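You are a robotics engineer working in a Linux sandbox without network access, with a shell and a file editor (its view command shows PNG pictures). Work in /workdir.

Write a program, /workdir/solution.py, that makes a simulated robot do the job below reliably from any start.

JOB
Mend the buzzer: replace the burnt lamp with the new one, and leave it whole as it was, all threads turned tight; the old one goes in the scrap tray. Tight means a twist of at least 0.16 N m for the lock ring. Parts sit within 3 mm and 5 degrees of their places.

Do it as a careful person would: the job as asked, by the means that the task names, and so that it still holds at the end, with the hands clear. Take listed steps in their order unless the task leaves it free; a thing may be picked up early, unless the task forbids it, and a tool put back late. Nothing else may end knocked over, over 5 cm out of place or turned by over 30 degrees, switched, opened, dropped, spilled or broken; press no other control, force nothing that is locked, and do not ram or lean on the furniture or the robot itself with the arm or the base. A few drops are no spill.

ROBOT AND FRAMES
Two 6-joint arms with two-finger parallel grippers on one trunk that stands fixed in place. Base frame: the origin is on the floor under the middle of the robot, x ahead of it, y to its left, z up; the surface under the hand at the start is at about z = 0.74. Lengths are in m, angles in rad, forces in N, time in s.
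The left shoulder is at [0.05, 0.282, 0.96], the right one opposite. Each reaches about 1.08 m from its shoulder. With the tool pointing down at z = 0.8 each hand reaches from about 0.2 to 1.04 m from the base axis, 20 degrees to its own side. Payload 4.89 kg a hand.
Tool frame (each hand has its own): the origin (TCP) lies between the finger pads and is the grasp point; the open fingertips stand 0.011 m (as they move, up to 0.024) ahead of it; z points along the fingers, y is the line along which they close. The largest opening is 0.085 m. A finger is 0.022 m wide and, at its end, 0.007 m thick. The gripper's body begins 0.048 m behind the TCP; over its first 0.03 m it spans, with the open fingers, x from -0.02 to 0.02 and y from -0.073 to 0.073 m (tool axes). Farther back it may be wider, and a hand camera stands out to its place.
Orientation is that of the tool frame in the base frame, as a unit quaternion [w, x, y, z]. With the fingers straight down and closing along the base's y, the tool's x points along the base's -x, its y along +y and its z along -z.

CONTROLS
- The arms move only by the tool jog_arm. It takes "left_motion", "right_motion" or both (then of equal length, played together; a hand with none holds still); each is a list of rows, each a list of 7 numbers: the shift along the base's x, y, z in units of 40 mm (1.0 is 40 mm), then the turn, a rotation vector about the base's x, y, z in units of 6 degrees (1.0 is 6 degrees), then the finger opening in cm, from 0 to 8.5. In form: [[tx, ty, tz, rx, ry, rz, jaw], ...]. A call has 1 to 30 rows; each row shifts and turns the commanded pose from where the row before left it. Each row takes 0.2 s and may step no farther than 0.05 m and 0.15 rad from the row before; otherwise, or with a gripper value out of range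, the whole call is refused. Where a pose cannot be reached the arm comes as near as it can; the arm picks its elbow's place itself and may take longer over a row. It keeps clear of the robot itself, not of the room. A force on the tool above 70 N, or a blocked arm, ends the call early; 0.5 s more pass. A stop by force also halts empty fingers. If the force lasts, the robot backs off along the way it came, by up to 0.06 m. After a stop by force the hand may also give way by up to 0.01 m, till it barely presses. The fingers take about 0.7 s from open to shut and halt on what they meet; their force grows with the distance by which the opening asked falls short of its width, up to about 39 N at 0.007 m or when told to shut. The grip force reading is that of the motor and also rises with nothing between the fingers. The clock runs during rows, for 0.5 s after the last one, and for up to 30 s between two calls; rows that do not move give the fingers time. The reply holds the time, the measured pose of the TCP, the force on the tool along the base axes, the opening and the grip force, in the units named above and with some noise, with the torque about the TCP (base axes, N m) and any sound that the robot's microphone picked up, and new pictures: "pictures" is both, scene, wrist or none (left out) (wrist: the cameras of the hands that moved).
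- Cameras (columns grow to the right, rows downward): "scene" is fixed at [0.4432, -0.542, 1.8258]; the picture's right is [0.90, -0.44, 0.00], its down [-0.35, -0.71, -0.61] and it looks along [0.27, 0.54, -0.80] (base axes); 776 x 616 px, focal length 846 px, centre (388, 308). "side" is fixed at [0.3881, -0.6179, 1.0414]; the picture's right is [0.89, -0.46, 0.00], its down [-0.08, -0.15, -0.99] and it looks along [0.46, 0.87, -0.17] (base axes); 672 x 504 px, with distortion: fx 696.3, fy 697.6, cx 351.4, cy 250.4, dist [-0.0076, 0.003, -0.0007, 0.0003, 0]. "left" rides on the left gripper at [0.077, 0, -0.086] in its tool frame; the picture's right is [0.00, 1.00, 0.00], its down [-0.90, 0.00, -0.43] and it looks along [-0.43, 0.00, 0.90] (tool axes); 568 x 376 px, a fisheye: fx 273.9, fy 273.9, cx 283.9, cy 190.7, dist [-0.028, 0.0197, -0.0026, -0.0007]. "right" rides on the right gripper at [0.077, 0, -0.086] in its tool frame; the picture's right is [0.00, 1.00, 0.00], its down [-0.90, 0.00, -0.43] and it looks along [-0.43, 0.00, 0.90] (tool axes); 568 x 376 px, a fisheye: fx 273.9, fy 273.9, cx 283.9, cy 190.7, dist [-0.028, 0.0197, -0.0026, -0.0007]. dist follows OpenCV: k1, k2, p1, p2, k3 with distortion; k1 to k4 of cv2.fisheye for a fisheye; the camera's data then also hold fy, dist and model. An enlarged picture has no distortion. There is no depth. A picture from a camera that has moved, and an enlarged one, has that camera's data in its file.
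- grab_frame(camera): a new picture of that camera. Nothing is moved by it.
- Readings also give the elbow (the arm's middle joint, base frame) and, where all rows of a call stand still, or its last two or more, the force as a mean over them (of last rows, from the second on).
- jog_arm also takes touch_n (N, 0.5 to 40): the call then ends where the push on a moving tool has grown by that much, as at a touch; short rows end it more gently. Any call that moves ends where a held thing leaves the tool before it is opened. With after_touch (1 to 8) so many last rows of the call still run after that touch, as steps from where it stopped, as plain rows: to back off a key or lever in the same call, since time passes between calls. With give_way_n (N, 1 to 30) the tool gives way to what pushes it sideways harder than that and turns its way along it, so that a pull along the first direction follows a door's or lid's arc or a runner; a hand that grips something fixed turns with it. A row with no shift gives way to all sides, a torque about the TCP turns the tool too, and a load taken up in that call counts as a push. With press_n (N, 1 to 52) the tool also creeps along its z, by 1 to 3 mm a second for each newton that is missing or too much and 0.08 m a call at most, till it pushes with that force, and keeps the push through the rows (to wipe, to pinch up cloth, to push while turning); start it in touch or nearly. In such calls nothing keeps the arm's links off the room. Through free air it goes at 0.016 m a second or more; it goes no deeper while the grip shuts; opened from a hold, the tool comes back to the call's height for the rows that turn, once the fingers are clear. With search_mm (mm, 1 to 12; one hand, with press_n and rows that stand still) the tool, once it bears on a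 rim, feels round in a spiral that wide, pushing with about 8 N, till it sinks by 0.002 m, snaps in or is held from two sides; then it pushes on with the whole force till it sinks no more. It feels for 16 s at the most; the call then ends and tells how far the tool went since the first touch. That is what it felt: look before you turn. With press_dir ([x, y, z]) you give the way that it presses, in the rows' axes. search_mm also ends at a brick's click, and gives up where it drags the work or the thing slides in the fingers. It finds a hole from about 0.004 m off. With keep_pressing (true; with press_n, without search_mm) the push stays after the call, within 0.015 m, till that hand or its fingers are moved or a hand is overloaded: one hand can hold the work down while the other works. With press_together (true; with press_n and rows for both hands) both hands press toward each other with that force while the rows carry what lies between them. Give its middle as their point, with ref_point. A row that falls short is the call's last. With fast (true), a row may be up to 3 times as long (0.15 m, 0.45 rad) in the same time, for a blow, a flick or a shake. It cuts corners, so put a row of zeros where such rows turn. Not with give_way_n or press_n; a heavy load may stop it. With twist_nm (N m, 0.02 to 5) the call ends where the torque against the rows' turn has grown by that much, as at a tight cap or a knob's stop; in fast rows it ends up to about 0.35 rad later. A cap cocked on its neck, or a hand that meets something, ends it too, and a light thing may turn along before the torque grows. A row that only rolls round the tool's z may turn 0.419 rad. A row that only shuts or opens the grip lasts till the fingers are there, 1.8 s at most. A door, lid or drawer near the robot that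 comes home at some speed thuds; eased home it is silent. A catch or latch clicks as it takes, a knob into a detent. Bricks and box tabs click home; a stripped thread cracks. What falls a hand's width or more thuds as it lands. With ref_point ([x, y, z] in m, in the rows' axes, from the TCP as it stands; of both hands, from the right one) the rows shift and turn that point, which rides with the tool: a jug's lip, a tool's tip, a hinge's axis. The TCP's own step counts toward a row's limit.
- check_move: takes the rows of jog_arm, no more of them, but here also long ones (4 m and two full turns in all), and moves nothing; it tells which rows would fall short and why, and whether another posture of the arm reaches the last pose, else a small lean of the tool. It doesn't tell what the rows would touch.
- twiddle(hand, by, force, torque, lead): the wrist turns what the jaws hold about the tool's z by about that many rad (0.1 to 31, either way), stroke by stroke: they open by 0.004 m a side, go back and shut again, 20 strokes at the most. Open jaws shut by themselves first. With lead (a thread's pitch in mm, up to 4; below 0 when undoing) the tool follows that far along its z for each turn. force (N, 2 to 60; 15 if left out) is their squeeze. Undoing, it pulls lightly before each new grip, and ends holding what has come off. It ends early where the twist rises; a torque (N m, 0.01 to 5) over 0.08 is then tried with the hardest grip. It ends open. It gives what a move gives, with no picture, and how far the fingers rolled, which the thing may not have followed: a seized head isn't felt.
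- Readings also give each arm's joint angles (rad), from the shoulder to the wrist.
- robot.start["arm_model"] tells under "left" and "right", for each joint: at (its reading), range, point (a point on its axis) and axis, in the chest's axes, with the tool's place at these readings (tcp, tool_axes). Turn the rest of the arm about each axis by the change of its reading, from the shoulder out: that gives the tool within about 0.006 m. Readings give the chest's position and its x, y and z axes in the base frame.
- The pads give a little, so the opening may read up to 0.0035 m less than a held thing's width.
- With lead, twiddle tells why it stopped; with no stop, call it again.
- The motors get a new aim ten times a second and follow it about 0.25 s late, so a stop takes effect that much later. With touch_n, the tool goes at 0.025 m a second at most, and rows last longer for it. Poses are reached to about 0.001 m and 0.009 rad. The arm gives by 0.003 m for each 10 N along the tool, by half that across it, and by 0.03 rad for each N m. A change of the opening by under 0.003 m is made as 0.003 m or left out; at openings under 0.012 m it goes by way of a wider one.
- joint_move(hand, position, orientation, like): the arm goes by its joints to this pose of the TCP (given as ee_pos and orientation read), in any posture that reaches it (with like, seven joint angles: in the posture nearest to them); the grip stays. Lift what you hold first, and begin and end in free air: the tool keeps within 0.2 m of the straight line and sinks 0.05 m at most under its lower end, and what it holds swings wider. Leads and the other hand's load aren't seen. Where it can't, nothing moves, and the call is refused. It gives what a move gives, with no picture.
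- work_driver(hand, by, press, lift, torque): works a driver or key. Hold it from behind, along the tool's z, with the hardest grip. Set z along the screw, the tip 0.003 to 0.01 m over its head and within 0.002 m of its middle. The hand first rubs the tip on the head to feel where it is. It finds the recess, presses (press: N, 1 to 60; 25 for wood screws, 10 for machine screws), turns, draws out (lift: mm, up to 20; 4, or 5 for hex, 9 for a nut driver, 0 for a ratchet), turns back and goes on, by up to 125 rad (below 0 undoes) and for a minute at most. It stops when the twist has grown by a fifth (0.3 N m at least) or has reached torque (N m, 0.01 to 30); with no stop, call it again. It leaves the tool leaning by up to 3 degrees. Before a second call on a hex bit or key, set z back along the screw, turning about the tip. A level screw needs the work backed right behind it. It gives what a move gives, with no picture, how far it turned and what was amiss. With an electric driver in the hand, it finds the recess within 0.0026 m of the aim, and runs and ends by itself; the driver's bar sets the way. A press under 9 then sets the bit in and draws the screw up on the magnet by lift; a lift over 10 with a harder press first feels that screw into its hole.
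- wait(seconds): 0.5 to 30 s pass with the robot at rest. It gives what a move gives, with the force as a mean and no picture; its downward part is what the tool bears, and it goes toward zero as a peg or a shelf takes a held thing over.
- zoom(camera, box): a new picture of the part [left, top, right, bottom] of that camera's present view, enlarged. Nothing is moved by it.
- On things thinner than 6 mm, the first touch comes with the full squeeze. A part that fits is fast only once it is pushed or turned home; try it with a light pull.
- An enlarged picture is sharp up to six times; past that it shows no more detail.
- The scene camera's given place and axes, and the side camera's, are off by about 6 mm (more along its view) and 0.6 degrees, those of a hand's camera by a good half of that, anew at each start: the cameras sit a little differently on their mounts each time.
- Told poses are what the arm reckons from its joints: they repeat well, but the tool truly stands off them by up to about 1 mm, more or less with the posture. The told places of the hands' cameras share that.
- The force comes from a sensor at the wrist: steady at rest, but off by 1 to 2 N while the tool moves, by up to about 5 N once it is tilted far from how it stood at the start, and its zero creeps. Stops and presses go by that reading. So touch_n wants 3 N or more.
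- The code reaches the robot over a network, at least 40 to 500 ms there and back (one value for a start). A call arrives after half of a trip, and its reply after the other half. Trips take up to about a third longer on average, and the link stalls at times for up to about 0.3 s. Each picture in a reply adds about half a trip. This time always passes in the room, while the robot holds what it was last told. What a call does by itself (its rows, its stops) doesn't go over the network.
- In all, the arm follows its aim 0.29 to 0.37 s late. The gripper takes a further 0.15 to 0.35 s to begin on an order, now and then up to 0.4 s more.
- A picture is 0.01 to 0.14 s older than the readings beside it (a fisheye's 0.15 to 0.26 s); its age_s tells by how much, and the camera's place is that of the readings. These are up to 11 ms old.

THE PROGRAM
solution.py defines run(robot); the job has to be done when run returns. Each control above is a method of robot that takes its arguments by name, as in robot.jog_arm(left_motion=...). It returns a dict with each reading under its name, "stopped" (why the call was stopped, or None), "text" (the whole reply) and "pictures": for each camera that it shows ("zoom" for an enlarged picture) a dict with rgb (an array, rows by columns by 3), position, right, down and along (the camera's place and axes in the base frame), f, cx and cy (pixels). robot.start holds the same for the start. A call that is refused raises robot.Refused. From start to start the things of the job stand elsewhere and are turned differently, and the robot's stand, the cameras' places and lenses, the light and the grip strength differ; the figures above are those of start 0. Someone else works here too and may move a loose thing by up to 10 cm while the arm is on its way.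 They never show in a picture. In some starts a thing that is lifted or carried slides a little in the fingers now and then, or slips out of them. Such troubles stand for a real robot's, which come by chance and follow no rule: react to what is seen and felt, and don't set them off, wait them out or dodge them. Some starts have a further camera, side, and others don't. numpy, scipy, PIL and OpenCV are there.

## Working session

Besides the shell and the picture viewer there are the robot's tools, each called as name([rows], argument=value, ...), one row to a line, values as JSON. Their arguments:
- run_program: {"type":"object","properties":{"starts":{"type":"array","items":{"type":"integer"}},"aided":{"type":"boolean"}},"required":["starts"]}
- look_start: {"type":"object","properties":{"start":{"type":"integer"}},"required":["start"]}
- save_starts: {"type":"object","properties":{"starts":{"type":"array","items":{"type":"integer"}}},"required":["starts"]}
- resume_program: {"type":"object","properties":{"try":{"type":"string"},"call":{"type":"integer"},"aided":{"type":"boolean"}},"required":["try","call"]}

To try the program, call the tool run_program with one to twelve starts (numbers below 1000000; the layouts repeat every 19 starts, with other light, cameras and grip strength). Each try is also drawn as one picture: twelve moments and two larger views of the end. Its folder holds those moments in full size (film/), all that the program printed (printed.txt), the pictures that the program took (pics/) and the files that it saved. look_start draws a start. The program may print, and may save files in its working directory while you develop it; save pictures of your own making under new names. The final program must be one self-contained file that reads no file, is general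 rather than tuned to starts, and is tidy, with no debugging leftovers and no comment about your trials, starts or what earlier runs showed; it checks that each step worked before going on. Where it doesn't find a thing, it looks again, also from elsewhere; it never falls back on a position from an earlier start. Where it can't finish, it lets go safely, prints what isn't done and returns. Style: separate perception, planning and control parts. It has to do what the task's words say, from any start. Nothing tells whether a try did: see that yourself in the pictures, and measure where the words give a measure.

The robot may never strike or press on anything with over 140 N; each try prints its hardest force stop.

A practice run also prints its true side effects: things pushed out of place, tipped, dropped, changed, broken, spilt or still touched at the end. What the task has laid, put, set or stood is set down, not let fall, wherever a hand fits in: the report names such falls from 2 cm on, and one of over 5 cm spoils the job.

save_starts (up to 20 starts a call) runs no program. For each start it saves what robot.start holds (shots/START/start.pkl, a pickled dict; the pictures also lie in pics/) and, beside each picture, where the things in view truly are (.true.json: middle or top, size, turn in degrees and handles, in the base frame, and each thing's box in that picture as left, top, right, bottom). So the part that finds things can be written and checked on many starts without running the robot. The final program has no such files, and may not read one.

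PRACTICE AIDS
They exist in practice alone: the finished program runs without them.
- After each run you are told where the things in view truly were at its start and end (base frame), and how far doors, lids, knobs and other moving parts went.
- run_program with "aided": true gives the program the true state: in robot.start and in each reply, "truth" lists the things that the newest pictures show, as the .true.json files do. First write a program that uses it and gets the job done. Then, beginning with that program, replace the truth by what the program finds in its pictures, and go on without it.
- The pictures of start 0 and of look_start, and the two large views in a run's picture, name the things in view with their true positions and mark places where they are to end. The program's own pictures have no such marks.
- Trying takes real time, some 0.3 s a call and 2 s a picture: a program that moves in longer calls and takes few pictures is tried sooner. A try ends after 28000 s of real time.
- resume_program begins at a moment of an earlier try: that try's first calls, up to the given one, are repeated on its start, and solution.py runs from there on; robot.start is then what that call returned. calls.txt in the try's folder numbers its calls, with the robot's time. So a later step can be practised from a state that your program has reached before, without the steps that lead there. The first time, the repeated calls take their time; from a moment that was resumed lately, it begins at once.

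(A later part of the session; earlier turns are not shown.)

```bash
cd /workdir && cat src/b2_base.py src/b3_parts.py
```

```text
# ---- the base, and calibration on its screws ---------------------------------

SCREWS = np.array([(x * 0.047, y * 0.062, 0.0) for x in (1, -1) for y in (1, -1)])
SCREW_RADIUS = 0.003


def bright_dots(view, middle, reach):
    """Screw heads on a dark level face round the given point, as points on that face."""
    cell = 0.0005
    ticks = np.arange(-reach, reach, cell)
    face = middle + np.stack(np.meshgrid(ticks, ticks, [0.0], indexing="ij"), axis=-1)[:, :, 0]
    grey = sample(view.rgb.mean(axis=2, dtype=np.float32), view.pixels(face))
    rim = disc(0.0068 / cell)
    cv2.circle(rim, (len(rim) // 2,) * 2, int(0.0056 / cell), 0, -1)
    smooth = cv2.GaussianBlur(grey, (0, 0), 0.0012 / cell)
    contrast = logs(smooth) - logs(cv2.dilate(grey, rim))
    peaks = np.argwhere((contrast > 0.15) & (contrast == cv2.dilate(contrast, disc(10))))
    dots, half = [], int(0.0055 / cell)
    for row, column in peaks:
        if min(row, column) < half or max(row, column) >= len(ticks) - half:
            continue
        window = np.s_[row - half:row + half + 1, column - half:column + half + 1]
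        ground = np.percentile(grey[window], 25)
        weight = np.clip((grey[window] - ground) / (smooth[row, column] - ground) - 0.3, 0, 0.4) * disc(half)
        if 0.5 < (weight > 0.2).sum() * cell ** 2 / (np.pi * SCREW_RADIUS ** 2) < 2.2:
            dots.append(np.tensordot(weight, face[window]) / weight.sum())
    return np.array([dot for dot in dots if view.shows(dot)]).reshape(-1, 3)


def find_screws(view, guess, doubt):
    """{screw's number: its pixel} for a base within doubt of the guess."""
    dots = bright_dots(view, guess.p, 0.09 + doubt)
    best, found = (0, 0.0), {}
    for (a, b), (i, j) in product(combinations(dots, 2), product(range(4), repeat=2)):
        scale = length(a - b) / max(length(SCREWS[i] - SCREWS[j]), 1e-6)
        if abs(scale - 1) > 0.1:
            continue
        axes = rotation(UP * (heading_of(a - b) - heading_of(SCREWS[i] - SCREWS[j])))
        pose = Pose((a + b) / 2 - scale * axes @ (SCREWS[i] + SCREWS[j]) / 2, axes)
        gaps = np.linalg.norm(pose.world(scale * SCREWS)[:, None] - dots, axis=2)
        matches = {n: gaps[n].argmin() for n in range(4) if gaps[n].min() < 0.005}
        off = np.linalg.norm(pose.world(SCREWS) - guess.world(SCREWS), axis=1).max()
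        near = length(pose.p - guess.p) < doubt and axes[:, 0] @ guess.R[:, 0] > -0.01
        if near and (len(matches) > 2 or off < 0.005) and (len(matches), -off) > best:
            best, found = (len(matches), -off), {n: view.pixels(dots[k]) for n, k in matches.items()}
    return found


def fit_base(sightings, guess, correction, calibrate):
    """The base's pose from (view, screws) pairs of one camera, and that camera's correction.

    Gives (pose, correction, worst misfit in pixels). The correction and the
    base's height are only worked out anew when calibrate is set.
    """
    def unpack(values):
        values = np.concatenate([values, np.zeros(10 - len(values))])
        base = Pose(guess.p + values[[0, 1, 3]], rotation(UP * values[2]) @ guess.R)
        return base, correction.then(Pose(values[4:7], rotation(values[7:])))

    def misfits(values):
        base, fixed = unpack(values)
        return np.concatenate([view.pixels(base.world(SCREWS[n]), view.told.then(fixed)) - pixel
                               for view, screws in sightings for n, pixel in screws.items()])

    spread = np.array([1, 1, 10, 0.03] + [0.004] * 3 + [0.5 * DEG] * 3)[:10 if calibrate else 3]
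    result = optimize.least_squares(lambda values: np.concatenate([misfits(values) / 0.3, values / spread]),
                                    np.zeros(len(spread)), loss="soft_l1", f_scale=2, x_scale=0.01)
    return *unpack(result.x), float(np.abs(misfits(result.x)).max())


# ---- round parts --------------------------------------------------------------

GRAIN = 0.0002          # cell of a part's cross-section picture
SWEEP_STEP = 0.002


@lru_cache(maxsize=None)
def solid(part):
    """A picture of half the part's cross-section, a little shrunk: [height, radius]."""
    corners = np.round((part.section + [part.height / 2, 0])[:, ::-1] / GRAIN).astype(np.int32) + [0, 2]
    mask = np.zeros(corners.max(axis=0)[::-1] + 3, np.uint8)
    return cv2.erode(cv2.fillPoly(mask, [corners], 1), disc(2)) > 0


def hides_itself(part, points, eye):
    """Whether the part stands between the eye and its own points, all in its frame."""
    steps = np.arange(0.001, np.hypot(part.height, 2 * part.radius), 0.001)
    along = points[:, None] + unit(eye - points)[:, None] * steps[:, None]
    mask = solid(part)
    rows = np.clip(np.round((along[..., 2] + part.height / 2) / GRAIN).astype(int) + 2, 0, mask.shape[0] - 1)
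    columns = np.minimum(np.round(np.hypot(along[..., 0], along[..., 1]) / GRAIN).astype(int), mask.shape[1] - 1)
    return mask[rows, columns].any(axis=1)


def around(heights, radii, turns):
    return np.column_stack(np.broadcast_arrays(radii * np.cos(turns), radii * np.sin(turns), heights))


def contour(part, lie, eye, spacing):
    """Points along the lines that the eye sees of the part, and those lines' directions."""
    frame = lie.pose
    eye = frame.local(eye)
    out, bearing = np.hypot(eye[0], eye[1]), heading_of(eye)
    ends = np.roll(part.section, -1, axis=0)
    normals = unit(ends - part.section) * [1, -1]  # outward, as (radial, axial)
    points, directions = [], []
    for k, ((h, r), (end_h, end_r)) in enumerate(zip(part.section, ends)):
        if r > 0:
            turns = np.linspace(-np.pi, np.pi, int(2 * np.pi * r / spacing), endpoint=False)
            before, after = (radial * (out * np.cos(turns) - r) + axial * (eye[2] - h) > 0
                             for radial, axial in (normals[k - 1], normals[k]))
            turns = turns[(before | after) if part.sharp[k] else (before != after)] + bearing
            points.append(around(h, r, turns))
            directions.append(around(0, 1, turns + np.pi / 2))
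        radial, axial = normals[k]
        lean = radial * r - axial * (eye[2] - h)
        if r + end_r > 0 and abs(lean) < abs(radial) * out:
            count = max(1, round(np.hypot(end_h - h, end_r - r) / spacing))
            shares = (np.arange(count) + 0.5) / count
            for turn in bearing + np.arccos(lean / (radial * out)) * np.array([1, -1]):
                points.append(around(h + shares * (end_h - h), r + shares * (end_r - r), turn))
                directions.append(around(np.full(count, end_h - h), end_r - r, turn))
    points, directions = np.vstack(points), unit(np.vstack(directions))
    seen = ~hides_itself(part, points, eye)
    return frame.world(points[seen]), directions[seen] @ frame.R.T


def marks_seen(part, lie, eye):
    """{colour: points of the part that the eye should see in that colour}."""
    frame, found = lie.pose, {}
    eye = frame.local(eye)
    for h, r, colour in part.marks:
        points = around(h, r, heading_of(eye) + np.array([-0.8, -0.4, 0, 0.4, 0.8]))
        found.setdefault(colour, []).extend(frame.world(points[~hides_itself(part, points, eye)]))
    return {colour: np.array(points) for colour, points in found.items() if points}


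class Edges:
    """The edges and telling colours of one view near a place."""

    TURNS = 8
    FAINT, CLEAR = 0.012, 0.035     # change of log brightness per pixel

    def __init__(self, view, near):
        self.view = view
        self.scale = view.focal[0] / length(near - view.pose.p)  # pixels per metre
        self.image = cv2.GaussianBlur(np.log(view.rgb.astype(np.float32) + 25), (0, 0), 1.3)
        right, down = (cv2.Sobel(self.image, -1, k, 1 - k, scale=1 / 8) for k in (1, 0))
        slopes = np.array([np.linalg.norm(right * np.cos(turn) + down * np.sin(turn), axis=2)
                           for turn in np.arange(self.TURNS) * np.pi / self.TURNS])
        across = self.strength(slopes - 1.5 * np.roll(slopes, self.TURNS // 2, axis=0))
        spread = 0.0008 * self.scale
        self.nearby = np.array([cv2.GaussianBlur(cv2.dilate(layer, disc(spread)), (0, 0), spread / 1.5)
                                for layer in across.astype(np.float32)])
        rgb = cv2.GaussianBlur(view.rgb, (0, 0), 1.5)
        dark, plain = rgb.max(axis=2) < 80, np.ptp(logs(rgb), axis=2) < 0.4
        self.colours = {"red": is_red(rgb), "brass": is_brass(rgb), "white": plain & ~dark, "black": dark}

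    def strength(self, slopes):
        return np.clip((slopes - self.FAINT) / (self.CLEAR - self.FAINT), 0, 1)

    def lines(self, part, lie, spacing):
        """The part's contour in plain view: (points, their pixels, the normals there)."""
        points, directions = contour(part, lie, self.view.pose.p, spacing)
        seen = self.view.shows(points)
        points, directions = points[seen], directions[seen]
        pixels = self.view.pixels(points)
        return points, pixels, unit(self.view.pixels(points + 0.0005 * directions) - pixels) @ [[0, 1], [-1, 0]]

    def _cells(self, points):
        pixels = np.clip(np.round(self.view.pixels(points) - PIXEL_MIDDLE), 0, self.view.size - 1).astype(int)
        return pixels[..., 1], pixels[..., 0]

    def colour_hits(self, part, lie, shifts):
        """For each telling colour, (hits at each shift, places tried)."""
        hits = {}
        for colour, points in marks_seen(part, lie, self.view.pose.p).items():
            points = points[self.view.shows(points)]
            hits[colour] = self.colours[colour][self._cells(points + shifts[:, None])].sum(axis=1), len(points)
        return hits

    def edge_hits(self, part, lie, shifts):
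        """(edges near the contour at each shift, places tried)."""
        points, _, normals = self.lines(part, lie, part.radius / 5)
        turns = np.round(np.arctan2(normals[:, 1], normals[:, 0]) * self.TURNS / np.pi).astype(int) % self.TURNS
        return self.nearby[(turns, *self._cells(points + shifts[:, None]))].sum(axis=1), len(points)

    def nearest(self, pixels, normals, reach):
        """The likeliest edge along each normal: (its offset in pixels, how clear it is)."""
        reach = max(2.5, reach * self.scale)
        steps = np.arange(-int(reach) - 2, int(reach) + 3)
        along = normals @ [[0, 1], [-1, 0]]
        strips = np.mean([sample(self.image, (pixels + aside * along)[:, None] + normals[:, None] * steps[:, None])
                          for aside in (-2, 0, 2)], axis=0)
        slopes = np.linalg.norm(strips[:, 2:] - strips[:, :-2], axis=2) / 2
        left, middle, right = slopes[:, :-2], slopes[:, 1:-1], slopes[:, 2:]
        offsets = steps[2:-2] + 0.5 * (right - left) / np.maximum(2 * middle - left - right, 1e-6)
        peaks = np.where((middle >= left) & (middle > right), middle, 0)
        best = np.arange(len(pixels)), np.argmax(np.sqrt(peaks) * np.exp(-(steps[2:-2] / reach) ** 2), axis=1)
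        return np.clip(offsets[best], -reach, reach), self.strength(peaks[best])


def colour_share(part, lie, sights, shifts):
    """At each shift, how much of the part's least present colour is where it should be."""
    totals = {}
    for sight in sights:
        for colour, (hits, tried) in sight.colour_hits(part, lie, shifts).items():
            totals[colour] = totals.get(colour, 0) + np.append(hits, tried)
    shares = [total[:-1] / total[-1] for total in totals.values() if total[-1] > 2]
    return np.min(shares, axis=0) if shares else np.full(len(shifts), 0.5 if part.marks else 1.0)


def sweep(part, lie, sights, shifts):
    """The best of the shifted lies, and its rough score."""
    hits, tried = zip(*(sight.edge_hits(part, lie, shifts) for sight in sights))
    scores = sum(hits) / (sum(tried) + 10) * (0.3 + np.minimum(colour_share(part, lie, sights, shifts), 0.7))
    return scores.max(), Lie(lie.middle + shifts[scores.argmax()], lie.axis)


def refine(part, lie, sights, normal, play):
    """Draw the lie onto the edges. It leaves the plane across the normal only by about play."""
    frame = axes_around(normal)
    stiffness = 1 / np.array([0.01, 0.01, play, play / 0.02, play / 0.02, 0.5])
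    gone = np.zeros(6)
    for reach in (0.002, 0.002, 0.0015, 0.0015, 0.001, 0.001, 0.0007, 0.0007, 0.0005, 0.0005):
        rows, wanted = [np.diag(stiffness)], [-stiffness * gone]
        for sight in sights:
            points, pixels, normals = sight.lines(part, lie, part.radius / 12)
            if len(points):
                offsets, clear = sight.nearest(pixels, normals, reach)
                motions = [*frame.T, *(np.cross(axis, points - lie.middle) for axis in frame.T)]
                slopes = np.column_stack([np.sum((sight.view.pixels(points + 1e-5 * motion) - pixels) * normals, axis=1)
                                          for motion in motions]) / 1e-5
                noise = reach * sight.scale
                weights = np.sqrt(clear / (1 + (2.5 * offsets / noise) ** 2)) / noise
                rows.append(slopes * weights[:, None])
                wanted.append(offsets * weights)
        step = np.linalg.lstsq(np.vstack(rows), np.concatenate(wanted), rcond=None)[0]
        gone += step
        lie = Lie(lie.middle + frame @ step[:3], rotation(frame @ step[3:]) @ lie.axis)
    return lie


def agreement(part, lie, sights):
    """How well the pictures bear out the lie, from 0 to 1."""
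    hits, tried = 0.0, 20
    for sight in sights:
        _, pixels, normals = sight.lines(part, lie, part.radius / 12)
        if len(pixels):
            offsets, clear = sight.nearest(pixels, normals, 0.0006)
            hits += np.sum(clear * np.exp(-(offsets / (0.0004 * sight.scale)) ** 2))
            tried += len(pixels)
    return hits / tried * min(1.0, 0.2 + 2 * colour_share(part, lie, sights, np.zeros((1, 3)))[0])


def match(part, sights, trials, normal, play):
    """The lie that fits best among (lie, shifts) trials, as (agreement, lie)."""
    rough = sorted((sweep(part, lie, sights, shifts) for lie, shifts in trials), key=lambda found: -found[0])
    fine = [refine(part, lie, sights, normal, play) for _, lie in rough[:5]]
    return max(((agreement(part, lie, sights), lie) for lie in fine), key=lambda found: found[0])


def plane_shifts(normal, reach):
    ticks = np.arange(-round(reach / SWEEP_STEP), round(reach / SWEEP_STEP) + 1) * SWEEP_STEP
    return np.array([(a, b, 0) for a in ticks for b in ticks if np.hypot(a, b) <= reach]) @ axes_around(normal).T


def axes_tilted(tilts):
    for tilt in np.array(tilts) * DEG:
        for heading in np.linspace(0, 2 * np.pi, max(1, round(30 * np.sin(tilt))), endpoint=False):
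            yield UP * np.cos(tilt) + level(heading) * np.sin(tilt)


def match_resting(part, views, spot, reach, scene):
    """The part, in any of the ways it can rest, within reach of the spot."""
    floor = np.array([*spot[:2], scene.floor_under(spot)])
    sights = [Edges(view, floor) for view in views]
    shifts = plane_shifts(UP, reach)
    shifts[:, 2] = [scene.floor_under(floor + shift) - floor[2] for shift in shifts]
    trials = [(part.resting(floor, axis), shifts) for axis in axes_tilted([0, 96 if part is DOME else 90, 180])]
    return match(part, sights, trials, UP, 0.002)


def match_near(part, views, lie, reach):
    """The part where it is believed to be, give or take a small slide and turn."""
    sights = [Edges(view, lie.middle) for view in views]
    turns = np.array([0, -12, 12, -24, 24] if lie.tilt > 20 * DEG else [0]) * DEG
    shifts = plane_shifts(UP, reach)
    return match(part, sights, [(Lie(lie.middle, rotation(UP * turn) @ lie.axis), shifts) for turn in turns], UP, 0.0005)


def match_held(part, views, lie, tool):
    """The part between the fingers, where it may have slid or swung."""
    sights = [Edges(view, lie.middle) for view in views]
    closing, pinch = tool.R[:, 1], lie.middle + lie.axis * part.holds[0]
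    swings = [rotation(closing * swing) for swing in np.arange(-48, 49, 8) * DEG]
    shifts = plane_shifts(closing, 0.012)
    trials = [(Lie(pinch + swing @ (lie.middle - pinch), swing @ lie.axis), shifts) for swing in swings]
    return match(part, sights, trials, closing, 0.0005)
```

```bash
cd /workdir && cat src/c_planning.py src/d_control.py
```

```text
# =============================================================================
# Planning
# =============================================================================

TRAVEL_MARGIN = 0.012
HOVER = 0.05            # from this height over a grip the part gets a last look
REACH = 0.93            # from a shoulder to the wrist; the robot is asked about each pose as well
WRIST = 0.242           # from the TCP back to the wrist
LEAN = 45 * DEG         # the farthest that a hand leans near the table


class Load(NamedTuple):
    """A part in a hand, with its lie in the tool frame."""
    part: Part
    lie: Lie


class Grip(NamedTuple):
    pose: Pose
    opening: float
    width: float
    floored: bool       # the fingertips go right down to what the part lies on
    stage: int          # how many more grips it takes until the part can be fitted
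    cost: float


def shoulder(side):
    return np.array([0.06, 0.42 * side, 0.96])


def home(side, table):
    return Pose(np.array([0.55, 0.36 * side, table + 0.28]), DOWN)


def easy_yaw(side):
    """The yaw at which the last joint is about in the middle of its range."""
    return -0.25 * side


def lean_and_yaw(R, near):
    """Split an orientation into a lean from the upright and a yaw near the given one."""
    lean = unit(np.cross(-UP, R[:, 2])) * angle_between(-UP, R[:, 2])
    yaw = heading_of((rotation(-lean) @ R @ DOWN)[:, 0])
    return lean, near + wrap(yaw - near)


def trace(poses, side, stride, swing, first_yaw=None):
    """Small steps through the poses that keep the last joint off its stops."""
    steps = []
    lean, yaw = lean_and_yaw(poses[0].R, easy_yaw(side) if first_yaw is None else first_yaw)
    for start, goal in zip(poses, poses[1:]):
        goal_lean, goal_yaw = lean_and_yaw(goal.R, easy_yaw(side))
        turn = length(goal_lean - lean) + abs(goal_yaw - yaw)
        count = max(1, int(np.ceil(max(length(goal.p - start.p) / stride, turn / swing))))
        for share in np.arange(1, count + 1) / count:
            axes = rotation(lean + share * (goal_lean - lean)) @ tool_axes(yaw + share * (goal_yaw - yaw))
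            steps.append(Pose(start.p + share * (goal.p - start.p), axes))
        lean, yaw = goal_lean, goal_yaw
    return steps


def strain(pose, side):
    """How awkward a pose is for an arm; infinite where it is out of the question."""
    stretch = length(pose.world([0, 0, -WRIST]) - shoulder(side))
    twist = abs(lean_and_yaw(pose.R, easy_yaw(side))[1] - easy_yaw(side))
    if stretch > REACH or twist > 2.7:
        return np.inf
    return 0.1 * twist ** 2 + 0.5 * stretch + 20 * max(0, stretch - REACH + 0.06)


def hand_points(pose, opening, load=None):
    points = hand_skin(round(opening, 3))
    return pose.world(points if load is None else np.vstack([points, load.part.skin(load.lie)]))


def clearance(points, boxes):
    low, high = points.min(axis=0), points.max(axis=0)
    near = [box for box in boxes if box.distance((low + high) / 2) < length(high - low) / 2 + 0.03]
    return min([float(box.distance(points).min()) for box in near] + [0.03])


def route(start, goal, side, opening, load, boxes, table):
    """Poses that lead from start to goal, rising no more than it takes to stay clear."""
    for height in np.arange(min(start.p[2], goal.p[2]), table + 0.4, 0.01):
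        over = [pose.shifted(UP * max(0, height - pose.p[2])) for pose in (start, goal)]
        clouds = (hand_points(pose, opening, load) for pose in over[::-1] + trace(over, side, 0.015, 0.15))
        if all(min(clearance(points, boxes), points[:, 2].min() - table) > TRAVEL_MARGIN for points in clouds):
            return over + [goal]
    raise Setback("there is no clear way for the hand")


def viewpoint(mount, target, yaw, pitch, distance):
    """The hand's pose from which its camera sees the target clear of the fingers."""
    axes = tool_axes(yaw, pitch)
    sight = mount.R @ [0, -np.sin(8 * DEG), np.cos(8 * DEG)]
    return Pose(target - axes @ (mount.p + sight * distance), axes)


def viewpoints(mount, side, target, boxes, table, distance=0.22):
    """Poses from which an arm could look at the target, best first."""
    options = []
    for yaw, pitch in product(np.arange(-120, 121, 30) * DEG, (0, -20 * DEG)):
        pose = viewpoint(mount, target, yaw, pitch, distance)
        cost = strain(pose, side) + abs(pitch)
        points = hand_points(pose, FULL_OPENING)
        if np.isfinite(cost) and min(clearance(points, boxes), points[:, 2].min() - table) > 0.02:
            eye = pose.world(mount.p)
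            hidden = any(box.blocks(eye, target) and box.distance(target) > 0 for box in boxes)
            options.append((cost + 3 * hidden, pose))
    return [pose for _, pose in sorted(options, key=lambda option: option[0])]


def grips_to_go(part, lie, axes):
    """How many regrips must follow this grip until the part can be fitted."""
    axis = axes.T @ lie.axis
    slant = angle_between(axis, -UP)
    if part is NEW_LAMP:
        if abs(slant - LEAN) < 8 * DEG and axis[0] < 0:
            return 0
        return 1 if abs(slant - 90 * DEG) < LEAN + 5 * DEG else 2
    return int(np.searchsorted(np.array([10, 50, 140]) * DEG, slant))


def grip_shapes(part, lie):
    """(axes, point on the part, width, cost) of the ways in which the fingers can take it."""
    upright = abs(lie.axis[2]) > np.cos(8 * DEG)
    ahead = heading_of(lie.axis)
    for yaw in np.arange(-150, 181, 30) * DEG if upright else (ahead, ahead + np.pi):
        pitches = list(np.arange(-3, 4) * LEAN / 3)
        if not upright and lie.tilt < LEAN:
            pitches.append(np.arctan2(lie.axis @ level(yaw), lie.axis[2]))
        for pitch, (rank, hold) in product(pitches, enumerate(part.holds)):
            yield tool_axes(yaw, pitch), lie.middle + lie.axis * hold, part.width, abs(pitch) + 0.3 * rank
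    if part.width < 0.02 and abs(lie.axis[2]) < 0.2:
        for yaw, aside in product((ahead + np.pi / 2, ahead - np.pi / 2), (0, 0.004, -0.004, 0.007, -0.007)):
            yield tool_axes(yaw), lie.middle + level(yaw) * aside, part.height, 2.5 + 100 * abs(aside)


def grips(part, lie, side, scene, for_fitting):
    """Grips on a part that keep the hand clear of other things, best first."""
    boxes = scene.obstacles(but=[part])
    floor = min(scene.floor_under(lie.middle), part.skin(lie)[:, 2].min() + 0.002)
    found = []
    for axes, point, width, cost in grip_shapes(part, lie):
        pose = Pose(point - axes[:, 2] * (fingertip(width) - part.depth), axes)
        lift = floor + 0.0012 - hand_points(pose, width)[:, 2].min()
        pose = pose.shifted(UP * max(lift, 0))
        cost += strain(pose, side)
        if lift > 0.006 or not np.isfinite(cost):
            continue
        stage = grips_to_go(part, lie, axes)
        if stage == 0 and part is NEW_LAMP and (point - lie.middle) @ lie.axis < part.holds[0] - 1e-4:
            stage = 1
        for gap in (part.gap, 0.003):
            opening = min(width + 2 * gap, FULL_OPENING)
            points = np.vstack([hand_points(pose.shifted(UP * up), opening) for up in (0, 0.015, 0.03, HOVER)])
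            room = clearance(points[points[:, 2] > floor + 0.004], boxes)
            if room > 0.0005:
                tight = 300 * max(0, 0.006 - room) + 60 * (part.gap - gap)
                found.append(Grip(pose, opening, width, lift > -0.001, stage, cost + tight + 3 * stage * for_fitting))
    return sorted(found, key=lambda grip: grip.cost)


def pitches_for(load, tilt):
    """Pitches of the hand that give the held part's axis this tilt."""
    x, _, z = DOWN @ load.lie.axis
    if np.hypot(x, z) < 0.5:
        return [0.0]
    return sorted({round(wrap(sign * tilt - np.arctan2(x, z)), 4) for sign in (1, -1)}, key=abs)


def placings(load, spot, pitches, side, boxes, opening):
    """Poses that rest the held part on the spot with the hand clear, as (cost, pose), best first."""
    found = []
    for (rank, pitch), yaw in product(enumerate(pitches), np.arange(-150, 181, 15) * DEG):
        axes = tool_axes(yaw, pitch)
        pose = Pose(spot - axes @ load.lie.middle, axes)
        pose = pose.shifted(UP * (spot[2] - hand_points(pose, load.part.width, load)[:, 2].min()))
        cost = strain(pose, side) + rank
        if np.isfinite(cost):
            points = hand_points(pose, opening, load)
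            room = clearance(points[points[:, 2] > spot[2] + 0.008], boxes)
            if room > 0.004:
                found.append((cost + 200 * max(0, 0.008 - room), pose))
    return sorted(found, key=lambda option: option[0])


def free_spots(scene, near, but=None):
    """Bare places on the table in both arms' reach, the nearest first."""
    points, room = scene.bare
    boxes = scene.obstacles(but=[but])
    room = np.min([room] + [box.distance(points) for box in boxes], axis=0)
    stretch = np.max([np.linalg.norm((points - shoulder(side))[:, :2], axis=1) for side in (1, -1)], axis=0)
    cost = np.linalg.norm(points - near, axis=1) + 4 * np.maximum(0, 0.09 - room) + 3 * np.maximum(0, stretch - 0.82)
    spots = []
    for index in np.argsort(cost):
        if room[index] > 0.055 and all(length(points[index] - spot) > 0.04 for spot in spots):
            spots.append(np.array([*points[index, :2], scene.table]))
            if len(spots) == 12:
                break
    return spots


def fitting_pose(load, lie, side):
    """The pose that brings the held part to an upright lie, leaning toward the arm's own side."""
    pitch = pitches_for(load, 0)[0]
    yaw = side * np.sign(pitch) * 90 * DEG if abs(pitch) > 20 * DEG else 0.0
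    axes = tool_axes(yaw, pitch)
    return Pose(lie.middle - axes @ load.lie.middle, axes)


def brace_pose(base, side, at_neck):
    """Fingertips on the base's top, astride the neck or at the edge; gives (pose, opening)."""
    sides = [(sign * base.R[:, k], BASE_SIZE[k] / 2) for k in (0, 1) for sign in (1, -1)]
    outward, half = max(sides, key=lambda option: side * option[0][1])
    opening, out = (0.066, 0.003) if at_neck else (0.080, half - 0.011)
    axes = tool_axes(heading_of(-outward), -LEAN)
    return Pose(base.p + outward * out - axes @ [0.009, 0, fingertip(opening) - 0.001], axes), opening


def pulling_pose(lamp, facing):
    """The grip on the seated lamp for the hand opposite a brace that points along `facing`."""
    axes = tool_axes(heading_of(-facing), -30 * DEG)
    return Pose(lamp.middle + UP * 0.0057 - axes[:, 2] * 0.014, axes)


# =============================================================================
# Control
# =============================================================================

class Link:
    """The line to the robot, with its latest readings."""

    def __init__(self, robot):
        self.robot = robot
        self.readings = robot.start

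    def call(self, control, **arguments):
        try:
            reply = getattr(self.robot, control)(**arguments)
        except self.robot.Refused as refusal:
            raise Setback(f"{control} was refused: {refusal}") from None
        if "left_ee_pos" in reply:
            self.readings = reply
        return reply


class Arm:
    """One arm with its gripper and its camera."""

    ROWS_PER_CALL = 30
    CREEP = 0.002       # shift per row while feeling for a touch
    YIELD = 0.0005      # how far the arm gives for each newton

    def __init__(self, link, name):
        self.link, self.name = link, name
        self.side = 1 if name == "left" else -1
        self.jaw = FULL_OPENING
        self.load = None
        self.lens = Lens(link.robot.start["pictures"][name], self.pose)

    def reading(self, name):
        return np.array(self.link.readings[f"{self.name}_{name}"], float)

    @property
    def pose(self):
        w, x, y, z = self.reading("orientation")
        return Pose(self.reading("ee_pos"), Rotation.from_quat([x, y, z, w]).as_matrix())

    @property
    def opening(self):
        return float(self.reading("gripper_width"))

    @property
    def yaw(self):
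        """The hand's yaw, counted on past half a turn as the last joint does."""
        joints = self.reading("joint angles")
        return lean_and_yaw(self.pose.R, self.side * (joints[-1] - joints[0]))[1]

    def row(self, shift=(0, 0, 0), turn=(0, 0, 0)):
        return [*map(float, np.divide(shift, 0.04)), *map(float, np.divide(turn, 6 * DEG)), self.jaw * 100]

    def rows_through(self, poses, stride=0.03, swing=0.13):
        path = [self.pose] + trace([self.pose] + poses, self.side, stride, swing, self.yaw)
        return [self.row(b.p - a.p, rotation_vector(b.R @ a.R.T)) for a, b in zip(path, path[1:])]

    def play(self, rows, **options):
        """Run the rows; tells why they were stopped, or None."""
        for first in range(0, len(rows), self.ROWS_PER_CALL):
            motion = {f"{self.name}_motion": rows[first:first + self.ROWS_PER_CALL]}
            stopped = self.link.call("jog_arm", **motion, **options)["stopped"]
            if self.load and self.opening < self.load.part.width / 3:
                part, self.load = self.load.part, None
                raise Setback(f"the {part.name} slipped out of the fingers")
            if stopped:
                return stopped
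        return None

    def can_reach(self, poses):
        rows = self.rows_through(poses, stride=0.3, swing=0.6)[:self.ROWS_PER_CALL]
        reply = self.link.call("check_move", **{f"{self.name}_motion": rows})
        return f"{self.name} hand would fall short" not in reply

    def move(self, *poses, within=0.003):
        """Go through the poses and come to rest at the last."""
        stopped = self.play(self.rows_through(list(poses)) + [self.row()] * 2)
        if stopped:
            raise Setback(f"the {self.name} hand was stopped: {stopped}")
        for _ in range(2):
            if length(self.pose.p - poses[-1].p) < within:
                return
            self.play(self.rows_through([poses[-1]], stride=0.01) + [self.row()] * 2)
        if length(self.pose.p - poses[-1].p) > 0.003:
            raise Setback(f"the {self.name} hand fell short of its aim")

    def feel(self, goal, force):
        """Creep toward the goal; tells whether something was touched on the way."""
        rows = self.rows_through([goal], stride=self.CREEP, swing=0.02) + [self.row()]
        return bool(self.play(rows, touch_n=force))

    def lift(self, height):
        """Go straight up; letting up on something may end the first try early."""
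        goal = self.pose.shifted(UP * height)
        for _ in range(3):
            if not self.play(self.rows_through([goal], stride=0.01)):
                return
        raise Setback(f"the {self.name} hand could not rise")

    def set_jaw(self, opening):
        if opening != self.jaw:
            self.jaw = opening
            self.play([self.row()] * 2)

    def release(self, opening):
        self.load = None
        self.set_jaw(min(opening, FULL_OPENING))

    def press_down(self, force, **options):
        """Push down on what the hand touches; gives the reply."""
        motion = {f"{self.name}_motion": [self.row()] * 8}
        return self.link.call("jog_arm", **motion, press_n=force, press_dir=[0, 0, -1], **options)

    def screw(self, angle, **options):
        """Turn the hand about the upright and follow the thread; tells why it stopped, or None."""
        count = int(np.ceil(abs(angle) / 0.32))
        step = self.row(UP * THREAD_PITCH * angle / (2 * np.pi * count), UP * angle / count)
        return self.play([step] * count, **options)

    def tighten(self, torque):
        """Turn a thread on; tells how far it went until it took the torque, or None if it never did."""
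        reply = self.link.call("twiddle", hand=self.name, by=0.6, force=25, torque=torque, lead=THREAD_PITCH * 1000)
        self.jaw = self.opening
        return abs(reply["fingers rolled"]) if "torque asked" in (reply["stopped"] or "") else None

    def boxes(self):
        return finger_boxes(self.pose, self.opening) + body_boxes(self.pose)

    def picture(self, screens):
        """The camera's whole view; screens are the boxes that may stand in it."""
        return self.lens.view(self.link.call("grab_frame", camera=self.name)["pictures"][self.name], screens)

    def close_up(self, target, radius, screens):
        box = self.lens.window(self.pose, target, radius)
        return self.lens.view(self.link.call("zoom", camera=self.name, box=box)["pictures"]["zoom"], screens)
```

```bash
cd /workdir && cat dev/log.py dev/data.py dev/collect.py dev/touch.py dev/build.sh dev/t_lamp.py; ls runs; ls runs/018_start0 runs/013_start0
```

```text
# ---- development logging ----
import pickle as _pk
np.set_printoptions(precision=4,suppress=True,linewidth=170)
LOG=[];TAG=['']; TRUTH={}
_call=Link.call
def _logged(self,control,**a):
    r=_call(self,control,**a)
    for t in r.get('truth') or []: TRUTH[t['name']]=t
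    if control in('grab_frame','zoom'):
        p=dict(r['pictures'][a['camera'] if control=='grab_frame' else 'zoom']);p['rgb']=cv2.imencode('.png',p['rgb'])[1]
        rd={k:v for k,v in self.readings.items() if k.startswith(('left','right','time'))}
        LOG.append(dict(tag=TAG[0],cam=a['camera'],kind=control,pic=p,readings=rd,truth=r.get('truth')))
    return r
Link.call=_logged
def dump(robot):
    st={k:v for k,v in robot.start.items() if k!='pictures'};st['pictures']={k:robot.start['pictures'][k] for k in('left','right')}
    _pk.dump(dict(start=st,log=LOG),open('log.pkl','wb'))
import sys,pickle,glob,os,types
import numpy as np,cv2
from PIL import Image
def module():
    fs=sorted(glob.glob('/workdir/src/*.py'))
    m=types.ModuleType('sol');sys.modules['sol']=m
    src=''.join(open(f).read() for f in fs);open('/workdir/tmp/sol.py','w').write(src)
    exec(compile(src,'/workdir/tmp/sol.py','exec'),m.__dict__);return m
S=module()
np.set_printoptions(precision=4,suppress=True,linewidth=170)
def tool(rd,n):
    w,x,y,z=rd[n+'_orientation'];return S.Pose(np.array(rd[n+'_ee_pos']),S.Rotation.from_quat([x,y,z,w]).as_matrix())
def screens(rd):
    B=[]
    for n in('left','right'): B+=S.finger_boxes(tool(rd,n),rd[n+'_gripper_width'])+S.body_boxes(tool(rd,n))
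    return B
def load(d):
    D=pickle.load(open(d+'/log.pkl','rb'))
    for e in D['log']:
        e['pic']['rgb']=cv2.imdecode(e['pic']['rgb'],1);e['T']={t['name']:t for t in e['truth'] or []}
    return D
def view(e,corr=None):
    return S.View(e['pic'],corr or S.ORIGIN,screens(e['readings']))
def sheet(ims,cols,w,out='tmp/a.png',labels=None):
    ims=[im if im.ndim==3 else np.dstack([im]*3) for im in ims]
    ims=[cv2.resize(np.ascontiguousarray(im).astype(np.uint8),(w,int(im.shape[0]*w/im.shape[1])),interpolation=cv2.INTER_AREA if im.shape[1]>w else cv2.INTER_LINEAR) for im in ims]
    h=max(im.shape[0] for im in ims);M=np.zeros((h*((len(ims)+cols-1)//cols),w*cols,3),np.uint8)
    for j,im in enumerate(ims):
        if labels: cv2.putText(im,str(labels[j]),(3,13),0,0.45,(255,255,0),1)
        M[(j//cols)*h:(j//cols)*h+im.shape[0],(j%cols)*w:(j%cols+1)*w]=im
    Image.fromarray(M).save(out)
def calib(D,cam):
    es=[e for e in D['log'] if e['tag']=='calib' and e['cam']==cam]
    b=[e['T']['buzzer base']['centre'] for e in es if 'buzzer base' in e['T']][0]
    g=S.Pose(np.array([b[0],b[1],0.778]),np.eye(3))
    vs=[view(e) for e in es]
    for v in vs:v.screens.append(S.DOME.box(S.Lie(g.p+[0,0,0.033],S.UP)))
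    return S.fit_base([(v,S.find_screws(v,g,0.03)) for v in vs],g,S.ORIGIN,True)
def overlay(v,part,lie,pad=None,col=(255,0,255),sp=None):
    im=v.rgb.copy();P,_=S.contour(part,lie,v.pose.p,sp or part.radius/12);P=P[v.shows(P)];px=v.pixels(P)
    k=1
    if pad and len(px):
        c=v.pixels(lie.middle);h=int(pad*v.focal[0]/S.length(lie.middle-v.pose.p));k=600/(2*h)
        M=np.array([[k,0,300-k*c[0]],[0,k,300-k*c[1]]]);im=cv2.warpAffine(im,M,(600,600),flags=cv2.INTER_CUBIC);px=(px-S.PIXEL_MIDDLE)*k+M[:,2]
    for u in px: cv2.circle(im,tuple(int(round(x*16)) for x in u),20,col,-1,cv2.LINE_AA,4)
    return im
def run(robot):
    link=Link(robot);L=Arm(link,'left');R=Arm(link,'right');arms=(L,R)
    scr=lambda:L.boxes()+R.boxes()
    try:
        TAG[0]='survey'
        for x in (0.58,0.80):
            for a in arms: a.move(Pose(np.array([x,0.2*a.side,1.05]),DOWN))
            for a in arms: a.picture(scr())
        T=dict(TRUTH)
        for a in arms: a.move(home(a.side,0.74))
        sc=Scene(0.74);b=T['buzzer base']['centre'];sc.base=Pose(np.array([b[0],b[1],0.78]),np.eye(3))
        lf=T['leaflet'];print(lf)
        ly=np.radians(lf['yaw']+90);foot=np.array([*lf['centre'][:2],0.74])-level(ly)*0.0965
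        sc.others=[Box.spanning(Pose(foot,rotation(UP*ly)@rotation(Y*20*DEG)),(0,-0.21,0),(0.2,0.21,0.29))]
        sc.lies[DOME]=sc.seated(DOME)
        for a in arms:
            TAG[0]='calib'
            s=-a.side
            for yaw,pitch,d in ((0,0,0.26),(-75,0,0.21),(75,0,0.21),(130,0,0.24),(75,-30,0.22),(10,20,0.22),(-10,-25,0.24)):
                p=viewpoint(a.lens.mount,sc.base.p,s*yaw*DEG,pitch*DEG,d)
                try: way=route(a.pose,p,a.side,a.jaw,None,sc.obstacles(),0.74)
                except Setback as e: print(e);continue
                ok=a.can_reach(way);print(a.name,yaw,pitch,p.p,round(strain(p,a.side),2),ok)
                if ok: a.move(*way);a.picture(scr())
            if a is L:
                TAG[0]='tray'
                t=np.array(T['scrap tray']['centre'])
                for p in viewpoints(a.lens.mount,a.side,t,sc.obstacles(),0.74):
                    way=route(a.pose,p,a.side,a.jaw,None,sc.obstacles(),0.74)
                    if a.can_reach(way): a.move(*way);a.picture(scr());break
                a.move(*route(a.pose,home(a.side,0.74),a.side,a.jaw,None,sc.obstacles(),0.74))
        a=R;TAG[0]='lamp';t=np.array(TRUTH['new lamp']['centre']);done=[]
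        for p in viewpoints(a.lens.mount,a.side,t,sc.obstacles(),0.74):
            d=unit(p.world(a.lens.mount.p)-t)
            if any(angle_between(d,e)<25*DEG for e in done):continue
            way=route(a.pose,p,a.side,a.jaw,None,sc.obstacles(),0.74)
            ok=a.can_reach(way);print('lamp',p.p,np.degrees(lean_and_yaw(p.R,0)[1]).round(),ok)
            if ok:
                a.move(*way);a.close_up(t,0.04,scr());done.append(d)
                if len(done)==2:break
        print(link.readings['time'])
    finally: dump(robot)
def run(robot):
    link=Link(robot);L=Arm(link,'left');R=Arm(link,'right');a=R
    scr=lambda:L.boxes()[:-2]+R.boxes()[:-2]
    def touch(tag,x,y,z,jaw,pitch=0):
        a.set_jaw(jaw);ax=tool_axes(0 if pitch==0 else np.pi/2,pitch*DEG)
        low=hand_points(Pose(np.zeros(3),ax),jaw)[:,2].min()
        p=Pose(np.array([x,y,z-low]),ax)
        a.move(a.pose.shifted(UP*max(0,0.88-a.pose.p[2])),Pose(np.array([x,y,0.88]),ax),p.shifted(UP*0.007));f0=a.reading('force')[2]
        t=a.feel(p.shifted(-UP*0.008),3);z1=a.pose.p[2];f1=a.reading('force')[2]-f0
        link.call('wait',seconds=0.5)
        print(tag,jaw,pitch,t,'tcp',z1,'F',round(f1,1),'later',a.pose.p[2],round(a.reading('force')[2]-f0,1),'surface by model',round(z1+low,4),'w',a.opening)
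        a.lift(0.02)
    try:
        L.move(home(1,0.74))
        TAG[0]='calib';c=np.array([0.785,0,0.778])
        for yaw,pitch,d in ((0,0,0.26),(-75,0,0.21),(75,0,0.21),(130,0,0.24),(75,-30,0.22),(-10,-25,0.24)):
            a.move(viewpoint(a.lens.mount,c,yaw*DEG,pitch*DEG,d));a.close_up(c,0.1,scr());
        TAG[0]='side'
        for yaw,pitch in((0,-45),(60,-60),(0,0)):
            a.move(Pose(np.array([0.65,-0.1,0.92]),DOWN),viewpoint(a.lens.mount,c+UP*0.03,yaw*DEG,pitch*DEG,0.22));a.close_up(c+UP*0.028,0.04,scr());a.picture(scr())
        a.move(Pose(np.array([0.65,-0.1,0.9]),DOWN))
        for jaw in(0,0.015,0.03,0.043,0.06,0.075,0.085): touch('table',0.6,-0.1,0.74,jaw)
        for jaw in(0.015,0.06):
            for p in(-45,-20,45): touch('table',0.6,-0.1,0.74,jaw,p)
        touch('base',0.785,-0.058,0.778,0);touch('dome',0.785,0,0.832,0);touch('holder',0.765,-0.2,0.756,0)
    finally: dump(robot)
#!/bin/sh
cd /workdir; cat src/*.py "$@" > solution.py; python3 -c "import solution" && wc -l solution.py
import sys,time;sys.path.insert(0,'dev')
from data import *
np.set_printoptions(precision=1)
ims=[]
for d in sorted(glob.glob(sys.argv[1])):
    D=load(d);base,corr,_=calib(D,'right')
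    es=[e for e in D['log'] if e['tag']=='lamp'];T=es[0]['T']['new lamp'];vs=[view(e,corr) for e in es]
    sc=S.Scene(base.p[2]-0.0385);sc.base=base;sc.tray=S.Pose(np.array([0,0,0.]),np.eye(3))
    t0=time.time();q,lie=S.match_resting(S.NEW_LAMP,vs,np.array(T['centre'])+[0.012,-0.009,0],0.03,sc);t1=time.time()
    q2,_=S.match_resting(S.OLD_LAMP,vs,np.array(T['centre']),0.03,sc)
    print(d[-3:],round(q,2),round(q2,2),(lie.middle-T['centre'])*1000,round(np.degrees(S.wrap(S.heading_of(-lie.axis)-np.radians(T['yaw']))),1),round(np.degrees(lie.tilt),1),round(t1-t0,1),vs[0].picture['cx'],vs[0].size)
    ims+=[overlay(v,S.NEW_LAMP,lie,0.025) for v in vs]
sheet(ims[::2][:4]+ims[1::2][4:8],4,500)
002_start0
003_start0
004_start0
005_start0
006_start0
007_start0
008_start0
009_start0
010_start0
011_start0
012_start0
013_start0
014_start0
015_start0
016_start0
017_start101
017_start102
017_start103
017_start104
017_start105
017_start106
017_start107
017_start108
017_start109
017_start110
017_start111
017_start112
018_start0
runs/013_start0:
calls.txt
film
film.png
pics
printed.txt
solution.py
x.pkl
x.png

runs/018_start0:
calls.txt
film
film.png
log.pkl
pics
printed.txt
solution.py
```

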